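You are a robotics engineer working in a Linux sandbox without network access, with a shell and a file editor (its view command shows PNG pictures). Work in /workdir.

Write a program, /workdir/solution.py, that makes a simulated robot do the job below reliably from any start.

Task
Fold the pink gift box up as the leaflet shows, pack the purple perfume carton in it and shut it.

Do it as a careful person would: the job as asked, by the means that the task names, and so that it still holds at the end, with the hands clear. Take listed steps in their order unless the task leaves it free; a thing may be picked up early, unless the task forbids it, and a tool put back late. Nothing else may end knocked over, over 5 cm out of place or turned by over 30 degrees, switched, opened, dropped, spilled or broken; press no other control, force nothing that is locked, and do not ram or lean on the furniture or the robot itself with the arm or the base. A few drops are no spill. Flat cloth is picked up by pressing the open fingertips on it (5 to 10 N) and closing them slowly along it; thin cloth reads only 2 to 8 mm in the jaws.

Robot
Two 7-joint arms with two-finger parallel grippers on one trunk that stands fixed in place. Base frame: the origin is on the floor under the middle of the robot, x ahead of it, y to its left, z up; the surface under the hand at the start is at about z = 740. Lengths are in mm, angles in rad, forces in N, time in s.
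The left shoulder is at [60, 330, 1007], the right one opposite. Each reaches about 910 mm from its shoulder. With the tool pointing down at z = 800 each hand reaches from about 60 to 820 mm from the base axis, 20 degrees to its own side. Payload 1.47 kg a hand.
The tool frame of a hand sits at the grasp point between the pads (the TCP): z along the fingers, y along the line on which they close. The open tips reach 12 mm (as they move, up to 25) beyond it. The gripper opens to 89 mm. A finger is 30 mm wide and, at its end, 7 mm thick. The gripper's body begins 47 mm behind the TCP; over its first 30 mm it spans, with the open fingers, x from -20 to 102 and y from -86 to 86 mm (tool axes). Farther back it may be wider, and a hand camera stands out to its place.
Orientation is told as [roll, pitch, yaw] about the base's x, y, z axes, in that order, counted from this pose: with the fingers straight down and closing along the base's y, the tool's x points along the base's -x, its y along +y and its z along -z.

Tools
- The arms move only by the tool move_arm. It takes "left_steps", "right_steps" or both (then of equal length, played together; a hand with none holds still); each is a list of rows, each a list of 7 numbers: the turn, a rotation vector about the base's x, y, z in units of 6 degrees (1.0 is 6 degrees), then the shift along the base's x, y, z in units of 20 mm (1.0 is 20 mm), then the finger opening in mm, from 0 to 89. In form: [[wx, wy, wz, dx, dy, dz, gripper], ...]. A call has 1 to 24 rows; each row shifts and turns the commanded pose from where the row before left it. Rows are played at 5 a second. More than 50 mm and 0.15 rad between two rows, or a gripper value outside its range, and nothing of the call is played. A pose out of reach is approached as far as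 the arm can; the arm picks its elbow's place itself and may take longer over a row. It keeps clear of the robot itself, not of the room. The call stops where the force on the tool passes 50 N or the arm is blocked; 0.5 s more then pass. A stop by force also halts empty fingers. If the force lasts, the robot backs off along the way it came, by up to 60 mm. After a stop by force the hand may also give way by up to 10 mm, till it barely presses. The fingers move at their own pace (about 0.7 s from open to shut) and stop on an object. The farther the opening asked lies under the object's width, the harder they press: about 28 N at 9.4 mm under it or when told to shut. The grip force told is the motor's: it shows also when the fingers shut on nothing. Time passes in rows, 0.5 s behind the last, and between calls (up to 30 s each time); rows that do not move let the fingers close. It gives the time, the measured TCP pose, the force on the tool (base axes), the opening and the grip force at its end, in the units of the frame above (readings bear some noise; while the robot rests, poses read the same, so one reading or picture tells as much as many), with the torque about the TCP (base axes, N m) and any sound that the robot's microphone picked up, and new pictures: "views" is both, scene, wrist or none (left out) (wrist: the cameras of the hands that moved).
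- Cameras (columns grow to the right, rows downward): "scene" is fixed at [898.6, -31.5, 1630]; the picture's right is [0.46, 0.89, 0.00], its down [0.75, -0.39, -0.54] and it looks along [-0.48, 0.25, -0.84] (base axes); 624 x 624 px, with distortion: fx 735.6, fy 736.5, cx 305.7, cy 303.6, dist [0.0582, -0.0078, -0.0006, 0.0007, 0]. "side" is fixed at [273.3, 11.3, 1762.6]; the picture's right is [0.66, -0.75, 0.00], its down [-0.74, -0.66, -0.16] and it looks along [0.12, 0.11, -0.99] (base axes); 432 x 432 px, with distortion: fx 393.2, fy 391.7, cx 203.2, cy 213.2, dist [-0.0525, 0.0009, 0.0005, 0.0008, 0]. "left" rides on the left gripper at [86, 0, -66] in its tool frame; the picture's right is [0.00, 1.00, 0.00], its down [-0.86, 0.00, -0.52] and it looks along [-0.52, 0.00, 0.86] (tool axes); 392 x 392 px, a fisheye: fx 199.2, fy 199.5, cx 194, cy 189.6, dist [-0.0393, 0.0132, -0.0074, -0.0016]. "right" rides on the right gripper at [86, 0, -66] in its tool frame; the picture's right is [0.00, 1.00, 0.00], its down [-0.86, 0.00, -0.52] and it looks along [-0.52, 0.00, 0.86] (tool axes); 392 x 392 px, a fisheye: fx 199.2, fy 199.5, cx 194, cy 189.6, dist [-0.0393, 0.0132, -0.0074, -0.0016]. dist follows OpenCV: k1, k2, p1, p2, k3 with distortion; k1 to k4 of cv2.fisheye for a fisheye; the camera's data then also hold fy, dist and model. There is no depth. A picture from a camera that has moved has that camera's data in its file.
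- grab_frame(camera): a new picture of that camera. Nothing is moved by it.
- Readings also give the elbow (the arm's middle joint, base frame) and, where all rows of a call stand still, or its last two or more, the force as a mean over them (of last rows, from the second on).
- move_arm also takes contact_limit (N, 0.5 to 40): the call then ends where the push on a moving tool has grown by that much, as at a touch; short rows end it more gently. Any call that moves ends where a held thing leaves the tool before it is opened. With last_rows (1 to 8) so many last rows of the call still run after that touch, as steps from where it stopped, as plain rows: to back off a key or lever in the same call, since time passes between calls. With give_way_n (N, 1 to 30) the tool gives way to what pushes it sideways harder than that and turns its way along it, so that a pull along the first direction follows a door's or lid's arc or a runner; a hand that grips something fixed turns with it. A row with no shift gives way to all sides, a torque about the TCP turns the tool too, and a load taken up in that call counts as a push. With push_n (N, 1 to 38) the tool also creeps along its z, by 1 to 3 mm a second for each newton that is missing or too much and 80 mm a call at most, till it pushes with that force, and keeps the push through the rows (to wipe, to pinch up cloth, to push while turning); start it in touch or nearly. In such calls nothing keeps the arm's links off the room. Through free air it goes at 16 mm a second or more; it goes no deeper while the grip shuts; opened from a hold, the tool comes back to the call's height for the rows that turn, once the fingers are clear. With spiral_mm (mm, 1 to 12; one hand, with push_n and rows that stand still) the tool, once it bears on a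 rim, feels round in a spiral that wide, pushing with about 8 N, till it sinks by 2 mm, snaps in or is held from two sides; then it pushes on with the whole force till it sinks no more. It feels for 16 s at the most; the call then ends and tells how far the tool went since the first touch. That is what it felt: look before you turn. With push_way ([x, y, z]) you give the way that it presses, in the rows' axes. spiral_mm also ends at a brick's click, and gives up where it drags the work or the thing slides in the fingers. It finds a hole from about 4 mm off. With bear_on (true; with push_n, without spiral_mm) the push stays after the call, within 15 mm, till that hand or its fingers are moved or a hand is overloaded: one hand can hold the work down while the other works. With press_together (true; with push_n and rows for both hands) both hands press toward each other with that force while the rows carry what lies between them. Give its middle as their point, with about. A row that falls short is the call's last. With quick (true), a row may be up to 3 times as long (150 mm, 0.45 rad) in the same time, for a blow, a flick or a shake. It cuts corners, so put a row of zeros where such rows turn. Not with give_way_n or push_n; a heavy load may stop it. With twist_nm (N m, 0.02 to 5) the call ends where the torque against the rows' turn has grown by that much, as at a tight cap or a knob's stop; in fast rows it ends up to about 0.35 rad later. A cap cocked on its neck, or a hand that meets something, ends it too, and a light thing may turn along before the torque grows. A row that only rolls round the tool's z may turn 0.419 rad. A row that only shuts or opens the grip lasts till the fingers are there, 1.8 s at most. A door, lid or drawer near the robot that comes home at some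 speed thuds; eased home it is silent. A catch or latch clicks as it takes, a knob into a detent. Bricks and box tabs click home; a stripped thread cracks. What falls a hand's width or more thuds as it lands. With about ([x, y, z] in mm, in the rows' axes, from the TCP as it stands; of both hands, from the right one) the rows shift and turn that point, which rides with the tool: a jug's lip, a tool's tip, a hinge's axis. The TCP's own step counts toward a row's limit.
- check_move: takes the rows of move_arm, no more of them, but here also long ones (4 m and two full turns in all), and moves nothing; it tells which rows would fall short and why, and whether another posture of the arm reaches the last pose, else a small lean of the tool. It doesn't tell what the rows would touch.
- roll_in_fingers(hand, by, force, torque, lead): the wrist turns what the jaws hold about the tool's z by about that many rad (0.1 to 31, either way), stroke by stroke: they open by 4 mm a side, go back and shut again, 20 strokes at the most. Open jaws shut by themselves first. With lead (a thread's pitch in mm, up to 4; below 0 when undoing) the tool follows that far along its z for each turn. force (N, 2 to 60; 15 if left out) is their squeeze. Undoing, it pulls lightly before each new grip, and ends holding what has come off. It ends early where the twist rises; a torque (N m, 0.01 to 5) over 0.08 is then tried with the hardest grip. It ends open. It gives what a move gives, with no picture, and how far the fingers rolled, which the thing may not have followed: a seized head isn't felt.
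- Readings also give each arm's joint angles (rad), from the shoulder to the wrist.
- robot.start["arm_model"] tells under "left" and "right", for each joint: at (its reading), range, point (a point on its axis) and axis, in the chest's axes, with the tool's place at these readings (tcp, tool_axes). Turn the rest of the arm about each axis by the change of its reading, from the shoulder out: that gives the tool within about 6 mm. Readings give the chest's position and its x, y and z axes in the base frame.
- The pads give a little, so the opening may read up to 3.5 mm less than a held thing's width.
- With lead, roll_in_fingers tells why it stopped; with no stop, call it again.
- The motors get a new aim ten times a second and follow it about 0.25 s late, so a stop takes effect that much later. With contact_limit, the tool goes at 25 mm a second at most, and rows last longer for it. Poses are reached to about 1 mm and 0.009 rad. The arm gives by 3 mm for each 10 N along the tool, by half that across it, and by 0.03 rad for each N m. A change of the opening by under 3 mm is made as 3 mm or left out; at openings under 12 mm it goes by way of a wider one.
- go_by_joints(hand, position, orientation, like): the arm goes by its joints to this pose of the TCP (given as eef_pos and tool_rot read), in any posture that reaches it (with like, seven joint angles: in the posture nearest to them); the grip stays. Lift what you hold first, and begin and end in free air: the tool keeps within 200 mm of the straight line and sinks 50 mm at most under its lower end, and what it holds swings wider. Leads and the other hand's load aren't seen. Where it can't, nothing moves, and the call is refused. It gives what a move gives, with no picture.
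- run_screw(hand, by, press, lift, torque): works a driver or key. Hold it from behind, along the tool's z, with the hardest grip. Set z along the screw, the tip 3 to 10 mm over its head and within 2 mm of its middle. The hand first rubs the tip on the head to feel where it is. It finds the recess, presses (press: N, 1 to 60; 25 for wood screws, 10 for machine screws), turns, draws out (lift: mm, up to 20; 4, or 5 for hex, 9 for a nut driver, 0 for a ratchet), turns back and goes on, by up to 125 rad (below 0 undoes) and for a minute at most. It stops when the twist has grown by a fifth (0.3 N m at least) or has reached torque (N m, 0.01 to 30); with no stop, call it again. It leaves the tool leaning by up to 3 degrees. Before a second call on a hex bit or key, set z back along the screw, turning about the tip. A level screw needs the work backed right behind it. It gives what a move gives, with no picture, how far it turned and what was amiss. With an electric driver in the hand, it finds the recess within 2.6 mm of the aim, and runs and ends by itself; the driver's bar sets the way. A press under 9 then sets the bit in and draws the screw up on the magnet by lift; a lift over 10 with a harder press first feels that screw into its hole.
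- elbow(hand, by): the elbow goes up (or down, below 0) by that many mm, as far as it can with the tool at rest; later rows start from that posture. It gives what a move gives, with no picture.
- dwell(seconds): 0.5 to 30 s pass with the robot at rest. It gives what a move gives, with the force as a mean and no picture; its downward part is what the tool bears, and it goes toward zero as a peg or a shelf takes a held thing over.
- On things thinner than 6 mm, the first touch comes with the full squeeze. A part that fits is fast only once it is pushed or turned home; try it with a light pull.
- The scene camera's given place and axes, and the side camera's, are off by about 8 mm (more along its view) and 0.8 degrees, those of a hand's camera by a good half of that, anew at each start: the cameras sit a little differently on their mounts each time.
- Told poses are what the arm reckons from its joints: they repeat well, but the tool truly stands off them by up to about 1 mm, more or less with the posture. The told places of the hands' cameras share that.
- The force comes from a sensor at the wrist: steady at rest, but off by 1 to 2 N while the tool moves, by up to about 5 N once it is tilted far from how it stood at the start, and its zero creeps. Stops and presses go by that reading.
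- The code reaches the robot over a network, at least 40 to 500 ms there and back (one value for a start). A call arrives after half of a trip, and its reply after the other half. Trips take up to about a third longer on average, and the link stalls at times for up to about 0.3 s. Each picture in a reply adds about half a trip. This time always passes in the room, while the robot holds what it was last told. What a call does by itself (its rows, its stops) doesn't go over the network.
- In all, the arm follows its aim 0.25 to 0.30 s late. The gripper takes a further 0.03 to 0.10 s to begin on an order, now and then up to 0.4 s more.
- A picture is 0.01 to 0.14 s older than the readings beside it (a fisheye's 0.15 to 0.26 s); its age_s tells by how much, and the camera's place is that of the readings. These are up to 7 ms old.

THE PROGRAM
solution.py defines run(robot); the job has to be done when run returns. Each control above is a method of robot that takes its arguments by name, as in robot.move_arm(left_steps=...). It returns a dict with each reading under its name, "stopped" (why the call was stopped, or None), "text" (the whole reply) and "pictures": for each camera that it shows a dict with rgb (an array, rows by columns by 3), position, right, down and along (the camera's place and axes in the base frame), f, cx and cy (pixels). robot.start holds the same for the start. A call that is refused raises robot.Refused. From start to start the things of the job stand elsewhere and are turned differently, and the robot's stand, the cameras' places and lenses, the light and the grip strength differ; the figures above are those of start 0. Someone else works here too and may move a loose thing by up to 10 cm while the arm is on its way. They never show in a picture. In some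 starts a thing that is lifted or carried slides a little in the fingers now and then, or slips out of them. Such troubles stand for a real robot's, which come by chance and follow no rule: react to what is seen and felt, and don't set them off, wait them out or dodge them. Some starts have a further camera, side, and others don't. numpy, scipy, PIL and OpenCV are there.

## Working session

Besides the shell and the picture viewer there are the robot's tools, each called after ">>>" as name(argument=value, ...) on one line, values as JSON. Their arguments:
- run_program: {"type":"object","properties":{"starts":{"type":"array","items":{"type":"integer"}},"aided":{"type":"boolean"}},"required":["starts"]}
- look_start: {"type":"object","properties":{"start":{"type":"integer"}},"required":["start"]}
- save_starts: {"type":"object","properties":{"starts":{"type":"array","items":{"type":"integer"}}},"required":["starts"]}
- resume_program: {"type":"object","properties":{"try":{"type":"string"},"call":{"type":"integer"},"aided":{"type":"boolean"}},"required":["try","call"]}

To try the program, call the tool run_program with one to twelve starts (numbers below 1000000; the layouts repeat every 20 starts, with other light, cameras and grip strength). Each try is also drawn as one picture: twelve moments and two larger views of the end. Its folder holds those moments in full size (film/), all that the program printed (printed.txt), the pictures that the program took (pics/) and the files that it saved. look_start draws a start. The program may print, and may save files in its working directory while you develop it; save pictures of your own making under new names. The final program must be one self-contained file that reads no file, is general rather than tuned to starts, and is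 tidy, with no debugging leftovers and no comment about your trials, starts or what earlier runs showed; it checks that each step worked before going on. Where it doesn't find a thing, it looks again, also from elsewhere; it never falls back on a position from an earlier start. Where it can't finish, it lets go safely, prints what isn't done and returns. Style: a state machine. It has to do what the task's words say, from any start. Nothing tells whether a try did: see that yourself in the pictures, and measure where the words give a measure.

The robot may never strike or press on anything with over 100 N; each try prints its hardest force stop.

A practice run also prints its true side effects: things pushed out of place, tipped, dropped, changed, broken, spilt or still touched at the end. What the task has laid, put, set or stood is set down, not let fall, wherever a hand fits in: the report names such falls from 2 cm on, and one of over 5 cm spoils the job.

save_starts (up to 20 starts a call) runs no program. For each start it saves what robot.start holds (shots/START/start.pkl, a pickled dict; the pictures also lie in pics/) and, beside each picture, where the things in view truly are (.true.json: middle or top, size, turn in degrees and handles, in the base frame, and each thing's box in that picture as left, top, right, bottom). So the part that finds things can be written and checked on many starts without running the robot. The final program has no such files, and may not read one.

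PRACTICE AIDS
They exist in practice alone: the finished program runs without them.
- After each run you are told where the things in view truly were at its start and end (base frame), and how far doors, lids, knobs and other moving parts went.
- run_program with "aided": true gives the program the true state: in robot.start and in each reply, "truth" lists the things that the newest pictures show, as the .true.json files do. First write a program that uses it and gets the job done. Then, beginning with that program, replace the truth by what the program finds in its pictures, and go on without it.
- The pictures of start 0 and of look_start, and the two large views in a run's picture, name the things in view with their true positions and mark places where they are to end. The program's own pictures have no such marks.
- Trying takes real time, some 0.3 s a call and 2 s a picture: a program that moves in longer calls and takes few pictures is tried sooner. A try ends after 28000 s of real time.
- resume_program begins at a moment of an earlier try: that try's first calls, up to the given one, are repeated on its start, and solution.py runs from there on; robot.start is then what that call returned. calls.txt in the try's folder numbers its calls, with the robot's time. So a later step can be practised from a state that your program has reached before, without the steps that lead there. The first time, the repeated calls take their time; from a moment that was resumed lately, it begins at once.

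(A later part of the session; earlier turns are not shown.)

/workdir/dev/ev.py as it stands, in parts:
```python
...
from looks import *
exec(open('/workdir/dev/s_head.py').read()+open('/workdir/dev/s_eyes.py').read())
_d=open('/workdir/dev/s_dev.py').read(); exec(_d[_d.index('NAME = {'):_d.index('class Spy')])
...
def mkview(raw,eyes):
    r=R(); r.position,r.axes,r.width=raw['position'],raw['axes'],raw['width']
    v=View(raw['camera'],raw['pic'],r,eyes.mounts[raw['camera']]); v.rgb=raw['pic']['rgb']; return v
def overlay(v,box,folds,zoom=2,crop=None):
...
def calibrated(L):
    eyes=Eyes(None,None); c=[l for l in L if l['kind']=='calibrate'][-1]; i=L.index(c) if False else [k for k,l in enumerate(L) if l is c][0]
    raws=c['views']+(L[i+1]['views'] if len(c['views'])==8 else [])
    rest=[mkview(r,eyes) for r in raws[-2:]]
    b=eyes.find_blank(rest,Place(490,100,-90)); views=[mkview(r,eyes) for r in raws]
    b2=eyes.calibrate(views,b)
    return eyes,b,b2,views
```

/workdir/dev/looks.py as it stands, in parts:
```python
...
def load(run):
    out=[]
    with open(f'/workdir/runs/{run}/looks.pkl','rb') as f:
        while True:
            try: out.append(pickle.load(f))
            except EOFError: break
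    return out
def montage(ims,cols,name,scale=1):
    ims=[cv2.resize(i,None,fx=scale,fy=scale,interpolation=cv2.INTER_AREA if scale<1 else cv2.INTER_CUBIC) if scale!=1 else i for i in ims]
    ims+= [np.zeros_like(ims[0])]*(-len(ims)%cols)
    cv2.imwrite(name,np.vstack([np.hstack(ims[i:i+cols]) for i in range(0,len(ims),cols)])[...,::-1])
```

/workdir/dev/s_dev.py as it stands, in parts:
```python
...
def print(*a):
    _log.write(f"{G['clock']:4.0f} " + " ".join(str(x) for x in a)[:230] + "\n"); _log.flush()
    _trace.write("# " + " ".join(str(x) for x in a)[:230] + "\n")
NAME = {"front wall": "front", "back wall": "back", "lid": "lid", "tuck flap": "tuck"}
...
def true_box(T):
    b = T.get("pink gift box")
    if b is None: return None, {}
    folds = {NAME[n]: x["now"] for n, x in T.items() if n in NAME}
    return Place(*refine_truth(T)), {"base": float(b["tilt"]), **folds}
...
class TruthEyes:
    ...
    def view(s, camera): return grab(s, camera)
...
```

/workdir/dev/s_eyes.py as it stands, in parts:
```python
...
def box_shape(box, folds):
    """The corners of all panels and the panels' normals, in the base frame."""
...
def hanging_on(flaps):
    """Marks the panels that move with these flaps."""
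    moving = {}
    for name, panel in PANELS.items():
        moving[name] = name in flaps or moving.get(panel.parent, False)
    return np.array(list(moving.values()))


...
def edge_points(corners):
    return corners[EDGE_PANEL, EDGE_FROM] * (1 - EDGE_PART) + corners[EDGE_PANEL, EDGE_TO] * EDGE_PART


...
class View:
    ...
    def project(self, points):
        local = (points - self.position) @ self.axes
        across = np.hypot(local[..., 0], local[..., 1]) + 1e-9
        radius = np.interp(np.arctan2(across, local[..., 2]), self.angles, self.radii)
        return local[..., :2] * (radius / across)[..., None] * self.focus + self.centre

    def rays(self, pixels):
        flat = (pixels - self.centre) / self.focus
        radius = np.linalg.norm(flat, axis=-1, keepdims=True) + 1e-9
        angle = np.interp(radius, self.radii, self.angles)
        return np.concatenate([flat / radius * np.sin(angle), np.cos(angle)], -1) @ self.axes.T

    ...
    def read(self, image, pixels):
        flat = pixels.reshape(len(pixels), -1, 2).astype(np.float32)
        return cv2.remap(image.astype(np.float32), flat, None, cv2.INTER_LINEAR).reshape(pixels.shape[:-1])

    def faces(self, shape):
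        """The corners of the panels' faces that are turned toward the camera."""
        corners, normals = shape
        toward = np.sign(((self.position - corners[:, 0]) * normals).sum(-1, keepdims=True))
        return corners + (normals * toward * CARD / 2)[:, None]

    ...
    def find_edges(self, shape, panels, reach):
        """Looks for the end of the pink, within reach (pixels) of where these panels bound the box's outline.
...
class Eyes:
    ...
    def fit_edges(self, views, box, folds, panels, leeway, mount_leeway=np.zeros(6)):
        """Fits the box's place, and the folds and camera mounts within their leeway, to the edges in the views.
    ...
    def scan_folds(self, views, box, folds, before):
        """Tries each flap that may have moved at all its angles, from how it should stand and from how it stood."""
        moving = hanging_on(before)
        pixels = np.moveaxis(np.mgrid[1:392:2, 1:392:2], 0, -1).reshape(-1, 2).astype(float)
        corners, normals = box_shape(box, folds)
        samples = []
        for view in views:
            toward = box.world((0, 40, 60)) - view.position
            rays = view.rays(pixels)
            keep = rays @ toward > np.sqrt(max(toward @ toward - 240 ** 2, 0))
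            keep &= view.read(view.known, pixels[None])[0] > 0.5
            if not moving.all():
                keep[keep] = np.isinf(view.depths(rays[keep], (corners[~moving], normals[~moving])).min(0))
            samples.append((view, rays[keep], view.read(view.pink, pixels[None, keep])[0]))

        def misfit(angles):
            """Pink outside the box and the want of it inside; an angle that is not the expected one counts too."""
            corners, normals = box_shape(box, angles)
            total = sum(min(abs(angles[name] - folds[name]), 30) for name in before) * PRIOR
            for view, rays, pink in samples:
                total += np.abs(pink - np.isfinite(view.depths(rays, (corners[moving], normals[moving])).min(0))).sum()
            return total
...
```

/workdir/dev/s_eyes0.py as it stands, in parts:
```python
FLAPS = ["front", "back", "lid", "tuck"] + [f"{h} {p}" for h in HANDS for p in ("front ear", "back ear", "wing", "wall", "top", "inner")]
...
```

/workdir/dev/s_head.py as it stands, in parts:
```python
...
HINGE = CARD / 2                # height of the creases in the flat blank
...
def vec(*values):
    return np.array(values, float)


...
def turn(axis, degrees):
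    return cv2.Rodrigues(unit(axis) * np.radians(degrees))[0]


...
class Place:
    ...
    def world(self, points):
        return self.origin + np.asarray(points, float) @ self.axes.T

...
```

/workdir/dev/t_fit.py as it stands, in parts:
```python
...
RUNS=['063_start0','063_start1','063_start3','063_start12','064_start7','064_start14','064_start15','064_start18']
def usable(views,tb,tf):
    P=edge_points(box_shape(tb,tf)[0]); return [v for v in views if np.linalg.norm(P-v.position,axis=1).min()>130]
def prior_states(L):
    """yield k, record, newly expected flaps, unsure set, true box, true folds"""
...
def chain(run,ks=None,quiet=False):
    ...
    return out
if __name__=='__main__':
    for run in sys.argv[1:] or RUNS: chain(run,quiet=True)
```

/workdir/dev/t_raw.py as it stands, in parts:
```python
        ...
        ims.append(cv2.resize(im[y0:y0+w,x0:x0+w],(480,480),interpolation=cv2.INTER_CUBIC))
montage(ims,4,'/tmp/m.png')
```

```bash
cd /workdir; python3 - <<'EOF'
p='dev/s_eyes.py'; s=open(p).read()
s=s.replace('''        pixels = np.moveaxis(np.mgrid[1:392:2, 1:392:2], 0, -1).reshape(-1, 2).astype(float)
''','')
s=s.replace('''            rays = view.rays(pixels)
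            keep = rays @ toward > np.sqrt(max(toward @ toward - 240 ** 2, 0))
            keep &= view.read(view.known, pixels[None])[0] > 0.5
''','''            rays = view.rays(np.indices(view.pink.shape)[::-1, ::2, ::2].transpose(1, 2, 0))
            keep = (rays @ toward > np.sqrt(max(toward @ toward - 240 ** 2, 0))) & (view.known[::2, ::2] > 0.5)
''')
s=s.replace("view.read(view.pink, pixels[None, keep])[0]))","view.pink[::2, ::2][keep]))")
open(p,'w').write(s)
EOF
cat > dev/tf <<'EOF'
#!/bin/bash
cd /workdir; export OMP_NUM_THREADS=1 OPENBLAS_NUM_THREADS=1
python3 dev/${1:-t_fit.py} 063_start0 063_start3 064_start7 064_start14 > /tmp/a.txt 2>&1 & python3 dev/${1:-t_fit.py} 063_start1 063_start12 064_start15 064_start18 > /tmp/b.txt 2>&1; wait; cat /tmp/a.txt /tmp/b.txt
EOF
chmod +x dev/tf; dev/tf | grep -v "^start[013]\b\|^start12" | cut -c1-170
```

```text
start7 10  the back wall NONE [-33.5  72.1] 39.8 [[222, 34], [187, 6]] 0.7s base*=5/0 back*=73/13
start7 13 the work place NONE [-37.   42.7] -38.0 [[211, 21]] 0.2s 
start7 14 the work place  [-0.5  0.2] 0.0 [[231, 209], [230, 203]] 0.3s back*=59/66
start7 15  the back wall NONE [-39.9  37.3] -36.8 [[223, 24]] 0.2s 
start7 17 the front wall NONE [ 8.7 13.8] -19.8 [[230, 33]] 0.2s 
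start7 20 the right ears  [ 1.1 -2.6] 0.3 [[209, 180]] 0.2s 
start7 21 the right ears  [ 0.1 -0.7] -0.3 [[223, 197], [217, 197]] 0.4s front=83/91
start7 25  the left side  [4.7 0.6] 0.5 [[167, 144]] 0.2s LC*=-0/25
start7 26  the left side NONE [-12.5  40.6] 32.6 [[293, 85]] 0.3s lid=5/-2
start7 27  the left side  [ 0.2 -0.5] -0.3 [[171, 159], [219, 166]] 0.5s back=87/82 LC*=97/86
start7 28 the right side  [-0.6  2.4] -1.6 [[198, 144]] 0.2s LC=97/86
start7 29 the right side  [-1.9  1. ] -1.0 [[186, 135]] 0.2s LC=97/86 RC*=13/25
start7 30 the right side NONE [ 3.5 51.1] -38.7 [[269, 53]] 0.3s LC=97/86 RA*=31/45
start7 33 the right wing  [-1.  -1.2] 0.5 [[148, 129], [178, 164]] 0.4s lid*=3/-1
start7 34  the left wing  [0.1 1.9] 1.0 [[120, 111]] 0.2s lid=4/-1
start7 35  the left wing  [-0.4 -1.4] -0.4 [[145, 133], [162, 135]] 0.4s lid*=4/-1
start7 36  the tuck flap  [0.6 0.8] 1.2 [[125, 116]] 0.2s lid=4/-1
start7 37  the tuck flap  [-1.2 -0.9] -0.6 [[193, 172], [215, 164]] 0.4s back=85/89 lid*=-20/-29
start7 40 ack the carton  [-1.2 -0.7] -0.3 [[191, 180]] 0.2s lid=-21/-29
start7 41 ack the carton  [-0.3 -1. ] -0.6 [[192, 184], [211, 174]] 0.2s lid=-22/-29
start14 13 the work place  [0.3 0.6] -0.7 [[232, 180], [224, 196]] 0.3s back*=57/66
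start14 14  the back wall NONE [-40.6  31.7] -40.8 [[213, 35]] 0.2s 
start14 16 the front wall NONE [13.3 36.8] -27.8 [[291, 73]] 0.2s lid=4/-1
start14 19 the right ears  [ 0.9 -2.4] 0.8 [[199, 168]] 0.2s 
start14 21  the left ears NONE [28.5 53.5] 35.7 [[266, 49]] 0.2s back=84/78
start14 24  the left side NONE [-17.9  35.7] 31.2 [[287, 67]] 0.2s lid=4/-1
start14 25  the left side NONE [-16.9  35.4] 31.4 [[235, 61]] 0.3s back=87/81 LA*=90/44
start14 26  the left side  [ 0.1 -0.1] 0.1 [[173, 156], [192, 145]] 0.4s back=87/81 LC*=97/85
start14 27 the right side  [ 0.4 -1.3] 0.5 [[176, 132]] 0.2s LC=97/86
start14 28 the right side  [-2.2  3.9] -1.5 [[167, 141]] 0.2s LC=97/86 RC*=15/25
start14 29 the right side NONE [11.9 48.8] -40.3 [[307, 50]] 0.3s LC=97/86 RA*=31/44
start14 31 the right wing  [-0.2  1. ] -1.1 [[167, 127]] 0.2s 
start14 32 the right wing  [-0.1  0.3] -0.3 [[121, 102], [158, 117]] 0.3s Rbe=81/90
start14 33  the left wing  [0.2 1.8] 0.7 [[118, 99]] 0.2s lid=4/-1 Rbe=81/90
start14 34  the left wing  [-0.2 -0. ] -0.3 [[121, 109], [150, 110]] 0.3s Rbe=80/90
start14 35  the tuck flap  [-0.5  1.8] 0.7 [[118, 108]] 0.2s Rbe=80/90
start14 36  the tuck flap  [ 0.8 -0. ] -0.3 [[153, 146], [193, 143]] 0.3s lid*=-24/-29 Rbe=80/90
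start14 39 ack the carton  [0.7 1.1] 0.4 [[154, 144]] 0.2s Rbe=80/90
start14 40 ack the carton  [-0.3  0.7] -0.2 [[159, 152], [183, 141]] 0.2s lid=-24/-28 Rbe=79/90
start14 42 shut the lid  [-0.2 -0.8] 0.0 [[137, 129], [173, 117]] 0.3s Rfe=81/90 Rbe=80/90
start15 10 the work place NONE [-29.   36.4] -44.6 [[196, 20]] 0.2s 
start15 11 the work place  [0.2 0.3] 0.7 [[234, 191], [238, 191]] 0.3s back*=57/66
start15 12  the back wall NONE [-37.2  31.4] -39.1 [[228, 33]] 0.2s back=56/61
start15 14 the front wall NONE [ 9.3 14.4] -19.3 [[233, 35]] 0.2s 
start15 17 the right ears  [1.1 3.5] -1.2 [[218, 174]] 0.2s 
start15 18 the right ears  [ 0.6 -0.5] -0.2 [[218, 184], [201, 175]] 0.4s front=82/90
start15 19  the left ears NONE [29.7 35.6] 28.2 [[197, 21]] 0.2s 
start15 22  the left side NONE [-7.9 41.2] 30.2 [[300, 74]] 0.3s lid=3/-1
start15 23  the left side NONE [-11.   45.3] 35.0 [[202, 58]] 0.3s 
start15 24  the left side  [0.7 0.3] 0.4 [[171, 163], [220, 154]] 0.4s back=87/82 LC*=97/86
start15 25 the right side  [1.2 3. ] -0.6 [[187, 144]] 0.2s LC=97/86
start15 26 the right side  [-1.1  1.8] -0.8 [[182, 147]] 0.2s LC=97/86 RC*=15/25
start15 27 the right side  [-3.1  2.7] -1.4 [[186, 140]] 0.3s LC=97/86
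start15 28 the right side  [-0.2  0.3] -0.3 [[166, 154], [193, 133]] 0.4s LC=96/86
start15 29 the right wing  [-0.2  0.6] -0.5 [[183, 134]] 0.2s LC=96/86
start15 30 the right wing  [0.  0.3] 0.2 [[135, 125], [190, 128]] 0.4s LC=96/86 Rfe=81/90
start15 31  the left wing  [-0.4  1.8] 1.4 [[139, 129]] 0.2s LC=96/86 Rfe=81/90
start15 32  the left wing  [-0.2 -0.2] -0.2 [[136, 130], [168, 114]] 0.4s LC=97/86 Rfe=80/90 Rbe=81/90
start15 33  the tuck flap  [-0.3  1.4] 0.7 [[136, 131]] 0.2s LC=96/86 Rfe=80/90 Rbe=81/90
start15 34  the tuck flap  [-0.  -1.5] -0.7 [[189, 169], [220, 155]] 0.4s lid*=-20/-29 LC=95/86 Rfe=79/90 Rbe=79/90
start15 37 ack the carton NONE [-2.  34.8] 22.7 [[239, 70]] 0.2s lid=-17/-29 LC=95/86 Rfe=79/90 Rbe=79/90
start18 13 the work place NONE [-44.   18.2] -24.2 [[196, 25]] 0.2s 
start18 14 the work place  [ 0.1 -1.2] 0.5 [[227, 186], [229, 199]] 0.3s back*=57/66
start18 15  the back wall NONE [-27.9  41.6] -31.9 [[221, 22]] 0.2s 
start18 17 the front wall NONE [12.9 33.2] -27.8 [[227, 23]] 0.2s back=85/91
start18 20 the right ears  [ 0.1 -3.3] 1.2 [[187, 175]] 0.3s 
start18 22  the left ears NONE [-3.1 -2.3] 16.8 [[213, 32]] 0.2s 
start18 25  the left side NONE [-8.5 50.1] 38.1 [[263, 55]] 0.2s front=81/89 LC*=41/25
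start18 26  the left side NONE [10.3 33.1] 25.4 [[212, 40]] 0.3s 
start18 27  the left side  [-0.1 -1.3] 0.5 [[153, 126], [182, 144]] 0.4s back=87/82 LA*=81/90 LC*=99/86
start18 28 the right side  [ 0.3 -3.1] 1.4 [[166, 161]] 0.2s LA=81/90 LC=99/86
start18 29 the right side  [-0.  -2.9] 1.6 [[166, 158]] 0.2s LA=81/90 LC=99/86
start18 30 the right side NONE [-7.   8.7] -5.6 [[162, 94]] 0.3s lid=3/-1 LA=81/90 LC=99/86
start18 33 the right wing  [-0.8 -0.7] 0.2 [[130, 107], [162, 123]] 0.3s Rbe=81/90
start18 34  the left wing  [-0.   2.1] 1.8 [[127, 107]] 0.2s Rbe=81/90
start18 35  the left wing  [-2.   0.2] 0.0 [[133, 119], [143, 109]] 0.4s Rbe=80/90
start18 36  the tuck flap  [-0.4  1.8] 1.7 [[128, 112]] 0.2s Rbe=80/90
start18 37  the tuck flap  [-1.6  0.3] 0.4 [[153, 121], [167, 122]] 0.4s lid*=-24/-29 Rbe=79/90
start18 40 ack the carton NONE [ 9.7 48.2] 33.4 [[223, 62]] 0.2s lid=-21/-28 Rbe=79/90
```

```bash
cd /workdir; cat > dev/t_ov.py <<'EOF'
exec(open('/workdir/dev/t_fit.py').read().split("if __name__")[0])
run=sys.argv[1]; ks=[int(a) for a in sys.argv[3:]]; ims=[]
def auto(v,b,f,size=640):
    uv=v.project(edge_points(box_shape(b,f)[0])); lo,hi=np.clip(uv.min(0)-10,0,391),np.clip(uv.max(0)+10,0,391); w=int(min(391,(hi-lo).max())); c=np.clip((lo+hi)/2-w/2,0,392-w).astype(int)
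    z=max(2,int(np.ceil(size/w))); return cv2.resize(overlay(v,b,f,z,(c[0],c[1],w)),(size,size),interpolation=cv2.INTER_AREA)
for views,bb,f,tb,tf,est,before,eyes in chain(run,ks):
    if sys.argv[2]=='truth': bb,f=tb,tf
    ims+=[auto(v,bb,f) for v in views]
montage(ims,3 if len(ims)>4 else 2,'/tmp/m.png')
EOF
python3 dev/t_ov.py 064_start15 truth 11 28 34
```

```text
start15 11 the work place  [0.2 0.3] 0.7 [[234, 191], [238, 191]] 0.3s back*=57/66
start15 28 the right side  [-0.2  0.3] -0.3 [[166, 154], [193, 133]] 0.4s LC=96/86
start15 34  the tuck flap  [-0.  -1.5] -0.7 [[189, 169], [220, 155]] 0.4s lid*=-20/-29 LC=95/86 Rfe=79/90 Rbe=79/90
```

View /tmp/m.png

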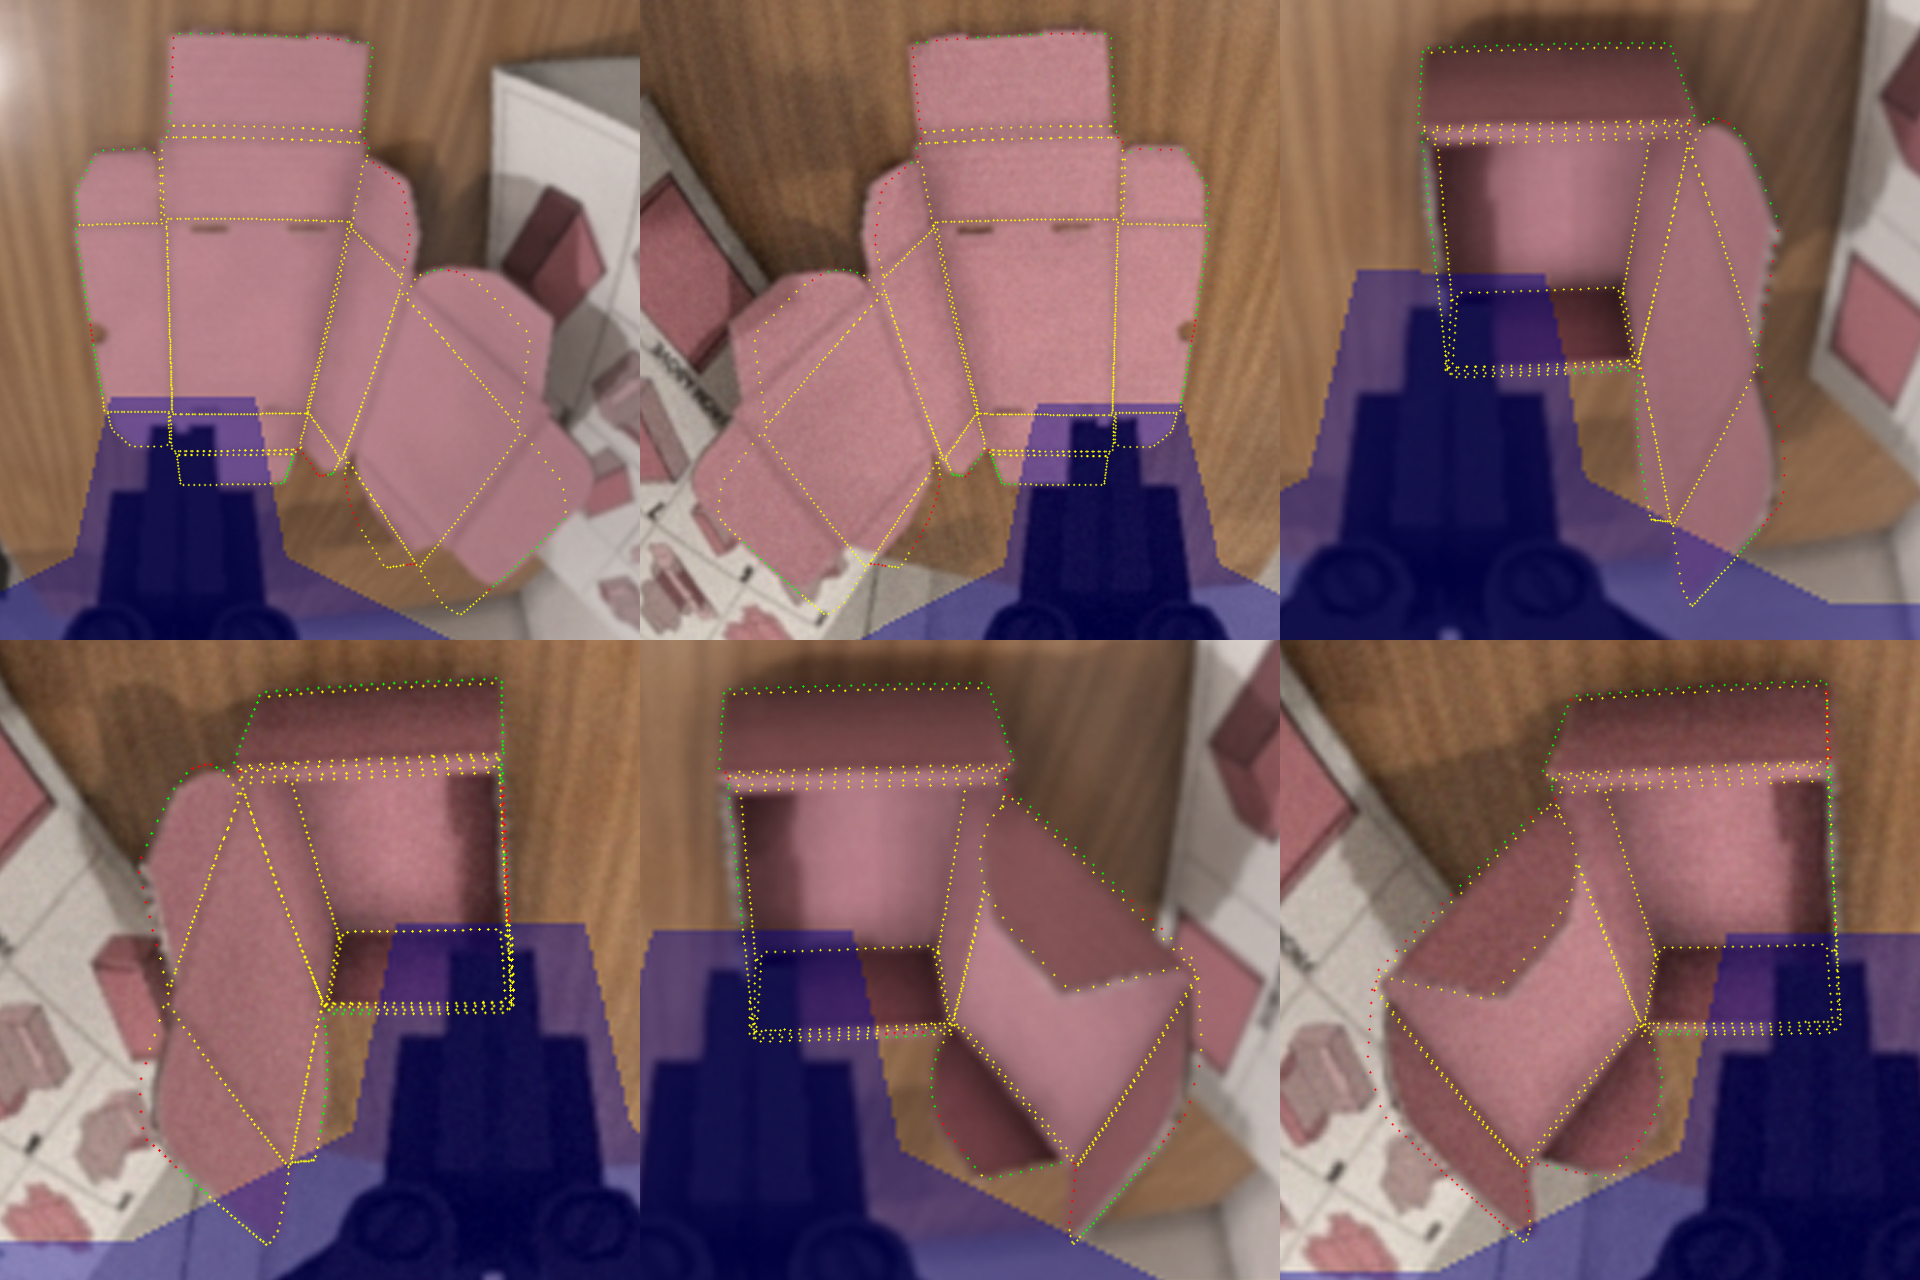

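```bash
cd /workdir; python3 - <<'EOF'
exec(open('/workdir/dev/t_fit.py').read().split("if __name__")[0])
L=load('064_start15')
for k in (9,10,11,12,13):
    l=L[k]; T=l['truth']; print(k,l['state'],l['unsure'],l['folds']['back'],T.get('back wall',{}).get('now'),T.get('lid',{}).get('now'),[ (r['camera'],r['truth'].get('back wall',{}).get('now'), r['pic'].get('age_s')) for r in l['views']])
print(L[11]['truth']['back wall']); print(L[11]['truth']['lid']); print(L[11]['truth']['pink gift box'])
EOF
```

```text
9 raise the lid {'back'} 51 51.1 0.9 [('left', 51.1, 0.217), ('right', 51.1, 0.206)]
10 move to the work place set() 51.1 50.6 0.6 [('left', 50.6, 0.221), ('right', 50.6, 0.22)]
11 move to the work place {'back'} 66 None None [('left', None, 0.22), ('right', None, 0.208)]
12 fold the back wall set() 66 61.4 4.2 [('left', 61.4, 0.212), ('right', 61.4, 0.23)]
13 fold the back wall {'left back ear', 'back', 'right back ear'} 90 None -1.4 [('left', None, 0.219), ('right', None, 0.207)]Traceback (most recent call last):
  File "<stdin>", line 5, in <module>
KeyError: 'back wall'
```

```bash
cd /workdir; python3 - <<'EOF'
exec(open('/workdir/dev/t_fit.py').read().split("if __name__")[0])
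L=load('064_start15')
for k in (34,):
    T=L[k]['truth']
    for n in ('lid','tuck flap','left lid wing','pink gift box'): print(T.get(n))
EOF
```

```text
None
{'name': 'pink gift box tuck flap', 'centre': [587.0, 141.0, 909.0], 'handles': [[583.0, 140.0, 923.0]], 'moves': 'turns', 'axis': [0.05, -1.0, 0.0], 'pivot': [594.0, 141.0, 886.0], 'now': 45.5, 'shut_open': [90.0, 0.0]}
{'name': 'pink gift box left lid wing', 'centre': [549.0, 220.0, 851.0], 'handles': [[540.0, 220.0, 869.0]], 'moves': 'turns', 'axis': [0.48, 0.02, 0.88], 'pivot': [565.0, 222.0, 839.0], 'now': 91.0, 'shut_open': [90.0, 0.0]}
{'name': 'pink gift box', 'centre': [491.0, 136.0, 741.0], 'size': [186.0, 108.0, 3.0], 'yaw': -87.0, 'tilt': 0, 'foot_top_z': [740.0, 743.0]}
```

```bash
cd /workdir; cat > /tmp/p.py <<'EOF'
exec(open('/workdir/dev/t_fit.py').read().split("if __name__")[0])
from collections import defaultdict
res=defaultdict(list); inv={v:k for k,v in NAME.items()}
for run in RUNS:
    for l in load(run):
        if l['kind']!='box': continue
        T=l['truth']; tb,tf=true_box(T)
        if tf['base']: continue
        full={**l['folds'],**tf}; frames={None:(tb.axes,tb.world((0,0,HINGE)))}; ok={None:True}
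        for name in FLAPS:
            parent,outward,distance=PANELS[name][:3]; axes,origin=frames[parent]
            fold=turn((outward[1],-outward[0],0),full[name]); frames[name]=axes@fold,origin+axes@(outward-fold@outward)*distance
            ok[name]=ok[parent] and name in tf
            if name!='base' and ok[name]:
                t=T[inv[name]]; loc=(vec(*t['pivot'])-origin)@axes; a2,o2=frames[name]; cen=(vec(*t['centre'])-o2)@a2
                res[name,tuple(int(round(full[n]/45)) for n in (name,parent))].append(np.r_[loc,cen])
for k in sorted(res):
    if len(res[k])>8 and not k[0].startswith('left'): print(k,len(res[k]),np.mean(res[k],0),np.std(res[k],0).max().round(1))
EOF
python3 /tmp/p.py
```

```text
('back', (0, 0)) 43 [ 0.1 54.1 -0.4  0.  80.8 -0.2] 0.5
('back', (1, 0)) 18 [-0.2 54.1  0.4 -0.3 80.9  0.2] 0.5
('back', (2, 0)) 92 [-0.  54.  -0.2  0.  80.7  0. ] 0.5
('front', (0, 0)) 50 [  0.1 -53.9  -0.    0.1 -80.3   0.1] 0.5
('front', (2, 0)) 75 [  0.  -53.9  -0.3   0.1 -80.4   0. ] 0.5
('lid', (0, 0)) 30 [ -0.1 107.1  -0.2   0.1 159.5  -0.2] 0.9
('lid', (0, 1)) 18 [ -0.3 107.2   0.3  -0.5 159.8   0.2] 0.5
('lid', (0, 2)) 83 [ -0.  107.    0.   -0.  159.6  -0. ] 0.5
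('right back ear', (-1, 2)) 19 [ 90.   81.3   0.  113.6  79.3   0. ] 0.6
('right back ear', (0, 0)) 38 [ 90.   81.4  -0.3 113.5  79.2   0.1] 0.7
('right back ear', (0, 1)) 17 [ 89.5  81.9   0.5 113.3  79.7   0.4] 0.7
('right back ear', (2, 2)) 63 [ 89.8  81.3  -0.1 113.4  79.1   0.2] 0.6
('right front ear', (0, 0)) 30 [ 89.9 -81.1  -0.  113.6 -79.   -0. ] 0.8
('right front ear', (2, 2)) 66 [ 89.9 -81.4   0.1 113.6 -79.2   0.1] 0.6
('right inner', (0, 0)) 117 [153.1   0.1   0.1 179.2   0.1   0.2] 0.9
('right inner', (2, 2)) 59 [153.    0.1   0.3 179.5   0.    0.2] 0.5
('right top', (0, 0)) 124 [146.3   0.1   0.2 149.9   0.1   0.1] 0.8
('right top', (2, 2)) 59 [146.    0.   -0.2 149.7   0.    0.4] 0.6
('right wall', (0, 0)) 147 [ 93.2   0.1  -0.4 119.9   0.1   0.3] 0.7
('right wall', (2, 0)) 59 [ 93.3   0.   -0.2 119.7   0.   -0.1] 0.6
('right wing', (0, 0)) 82 [ 81.8 158.   -0.  101.  160.7   0.1] 0.7
('right wing', (2, 0)) 12 [ 82.1 157.5  -0.1 101.2 160.8   0. ] 0.6
('tuck', (0, 0)) 80 [ -0.2 211.7   0.1  -0.2 234.8   0.1] 0.9
```

```bash
cd /workdir; cat > dev/t_outline.py <<'EOF'
exec(open('/workdir/dev/t_fit.py').read().split("if __name__")[0])
from collections import defaultdict
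res=defaultdict(list)
flatP=edge_points(OUTLINES); al=OUTLINES[EDGE_PANEL,EDGE_TO]-OUTLINES[EDGE_PANEL,EDGE_FROM]; al/=np.linalg.norm(al,axis=1,keepdims=True)
for run in RUNS:
    L=load(run); eyes,b,b2,views=calibrated(L); jobs=[(views,b2,dict.fromkeys(FLAPS,0.0),set())]
    for k,l,new,unsure,tb,tf in prior_states(L):
        known=true_box(l['truth'])[1]
        if tf['base']: continue
        jobs.append((usable([mkview(r,eyes) for r in l['views']],tb,tf),tb,tf,{n for n in FLAPS if n not in known}))
    for views,tb,tf,missing in jobs:
        if not views: continue
        ok=~hanging_on(missing)
        bb=eyes.fit_edges(views,tb,tf,ok,{})[0] if len(views)>1 and not missing else tb
        sh=box_shape(bb,tf)
        for v in views:
            n,s,ac,pl,no=v.find_edges(sh,ok,5)
            if not len(s): continue
            F=v.faces(sh); P=edge_points(F)[s]; a=F[EDGE_PANEL,EDGE_TO][s]-F[EDGE_PANEL,EDGE_FROM][s]; out=np.cross(a,sh[1][EDGE_PANEL[s]]); out/=np.linalg.norm(out,axis=1,keepdims=True)
            out*=np.sign(((P-F.mean(1)[EDGE_PANEL[s]])*out).sum(-1))[:,None]
            slope=((v.project(P+out)-v.project(P))*ac).sum(-1); e=pl-(v.project(P)*ac).sum(-1)
            for i,x,sl in zip(s,e,slope):
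                if sl>0.4: res[i].append(x/sl)
pts=[]
for i in sorted(res):
    if len(res[i])>=8 and flatP[i][0]>=0:
        j=np.argmin(np.linalg.norm(flatP-flatP[i]*vec(-1,1,1),axis=1)); r=res[i]+res.get(j,[])
        pts.append((FLAPS[EDGE_PANEL[i]],EDGE_FROM[i],*flatP[i][:2],np.median(r),len(r)))
last=None
for p in pts:
    if p[:2]!=last: print('\n',p[0],'(%.0f,%.0f):'%p[2:4],end=' '); last=p[:2]
    print('%.1f'%p[4],end=' ')
EOF
python3 dev/t_outline.py
```

```text
 base (91,54): 2.3 
 base (0,-54): 0.6 0.8 0.8 1.0 0.1 -0.5 -0.6 -1.1 0.5 1.8 1.7 1.6 1.6 1.3 1.5 1.5 1.6 1.6 1.3 
 front (90,-105): 2.2 
 front (2,-107): -9.6 -6.1 -0.6 -0.0 -0.0 -0.1 -0.1 -0.1 -0.1 -0.1 -0.1 -0.0 -0.1 0.0 -0.0 -0.0 -0.1 -0.4 
 lid (82,110): 8.2 1.1 
 tuck (82,214): -2.6 -4.0 -4.1 -4.1 -4.3 -5.1 
 tuck (80,247): -5.4 -3.6 -3.5 
 tuck (68,258): -2.8 -0.8 0.1 0.6 0.7 0.6 0.6 0.6 0.7 0.8 0.7 0.7 0.8 0.7 
 right front ear (137,-60): -0.2 
 right front ear (140,-65): 0.6 0.6 0.7 0.7 0.5 
 right front ear (137,-91): 0.1 0.1 0.1 -0.1 -0.4 
 right front ear (112,-104): -0.4 -0.1 0.0 0.1 0.6 
 right front ear (90,-70): 1.0 1.1 1.3 
 right back ear (137,60): 0.0 
 right back ear (140,65): 0.8 0.9 0.8 0.9 0.6 
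 right back ear (137,91): 0.0 0.1 0.1 -0.0 -0.3 
 right back ear (112,104): -0.2 -0.1 0.0 -0.2 -0.3 
 right back ear (90,102): 1.5 1.1 0.5 0.7 0.7 0.5 0.6 0.7 1.1 
 right wing (91,114): 1.3 0.2 
 right wing (102,118): -0.8 -1.4 -2.7 
 right wing (116,129): -3.1 -2.9 -2.9 
 right wing (124,144): -2.5 -1.0 -0.1 
 right wing (127,160): -0.3 -0.2 -0.2 -0.2 -0.3 -0.6 
 right wing (124,191): -0.6 -0.6 -0.8 -0.9 -1.1 -1.3 -1.5 -1.7 -0.6 
 right wall (96,-55): -0.2 0.2 0.3 0.4 0.5 0.6 0.7 0.6 0.4 0.1 
 right wall (146,-53): 2.0 1.4 
 right wall (144,55): 0.1 0.5 0.5 0.4 0.3 0.4 0.4 0.5 0.2 -0.4 
 right top (150,-52): 0.6 
 right top (150,52): 0.7 
 right inner (156,-51): 0.4 0.5 0.4 0.4 0.4 0.3 0.4 0.3 0.2 -0.1 
 right inner (205,-46): -0.1 0.5 2.1 2.3 2.4 2.0 0.5 0.1 0.2 0.1 0.1 0.2 0.5 2.0 2.4 2.4 2.0 0.5 -0.1 
 right inner (202,49): -0.2 0.1 0.2 0.2 0.2 0.2 0.3 0.2 0.2 0.1 
```

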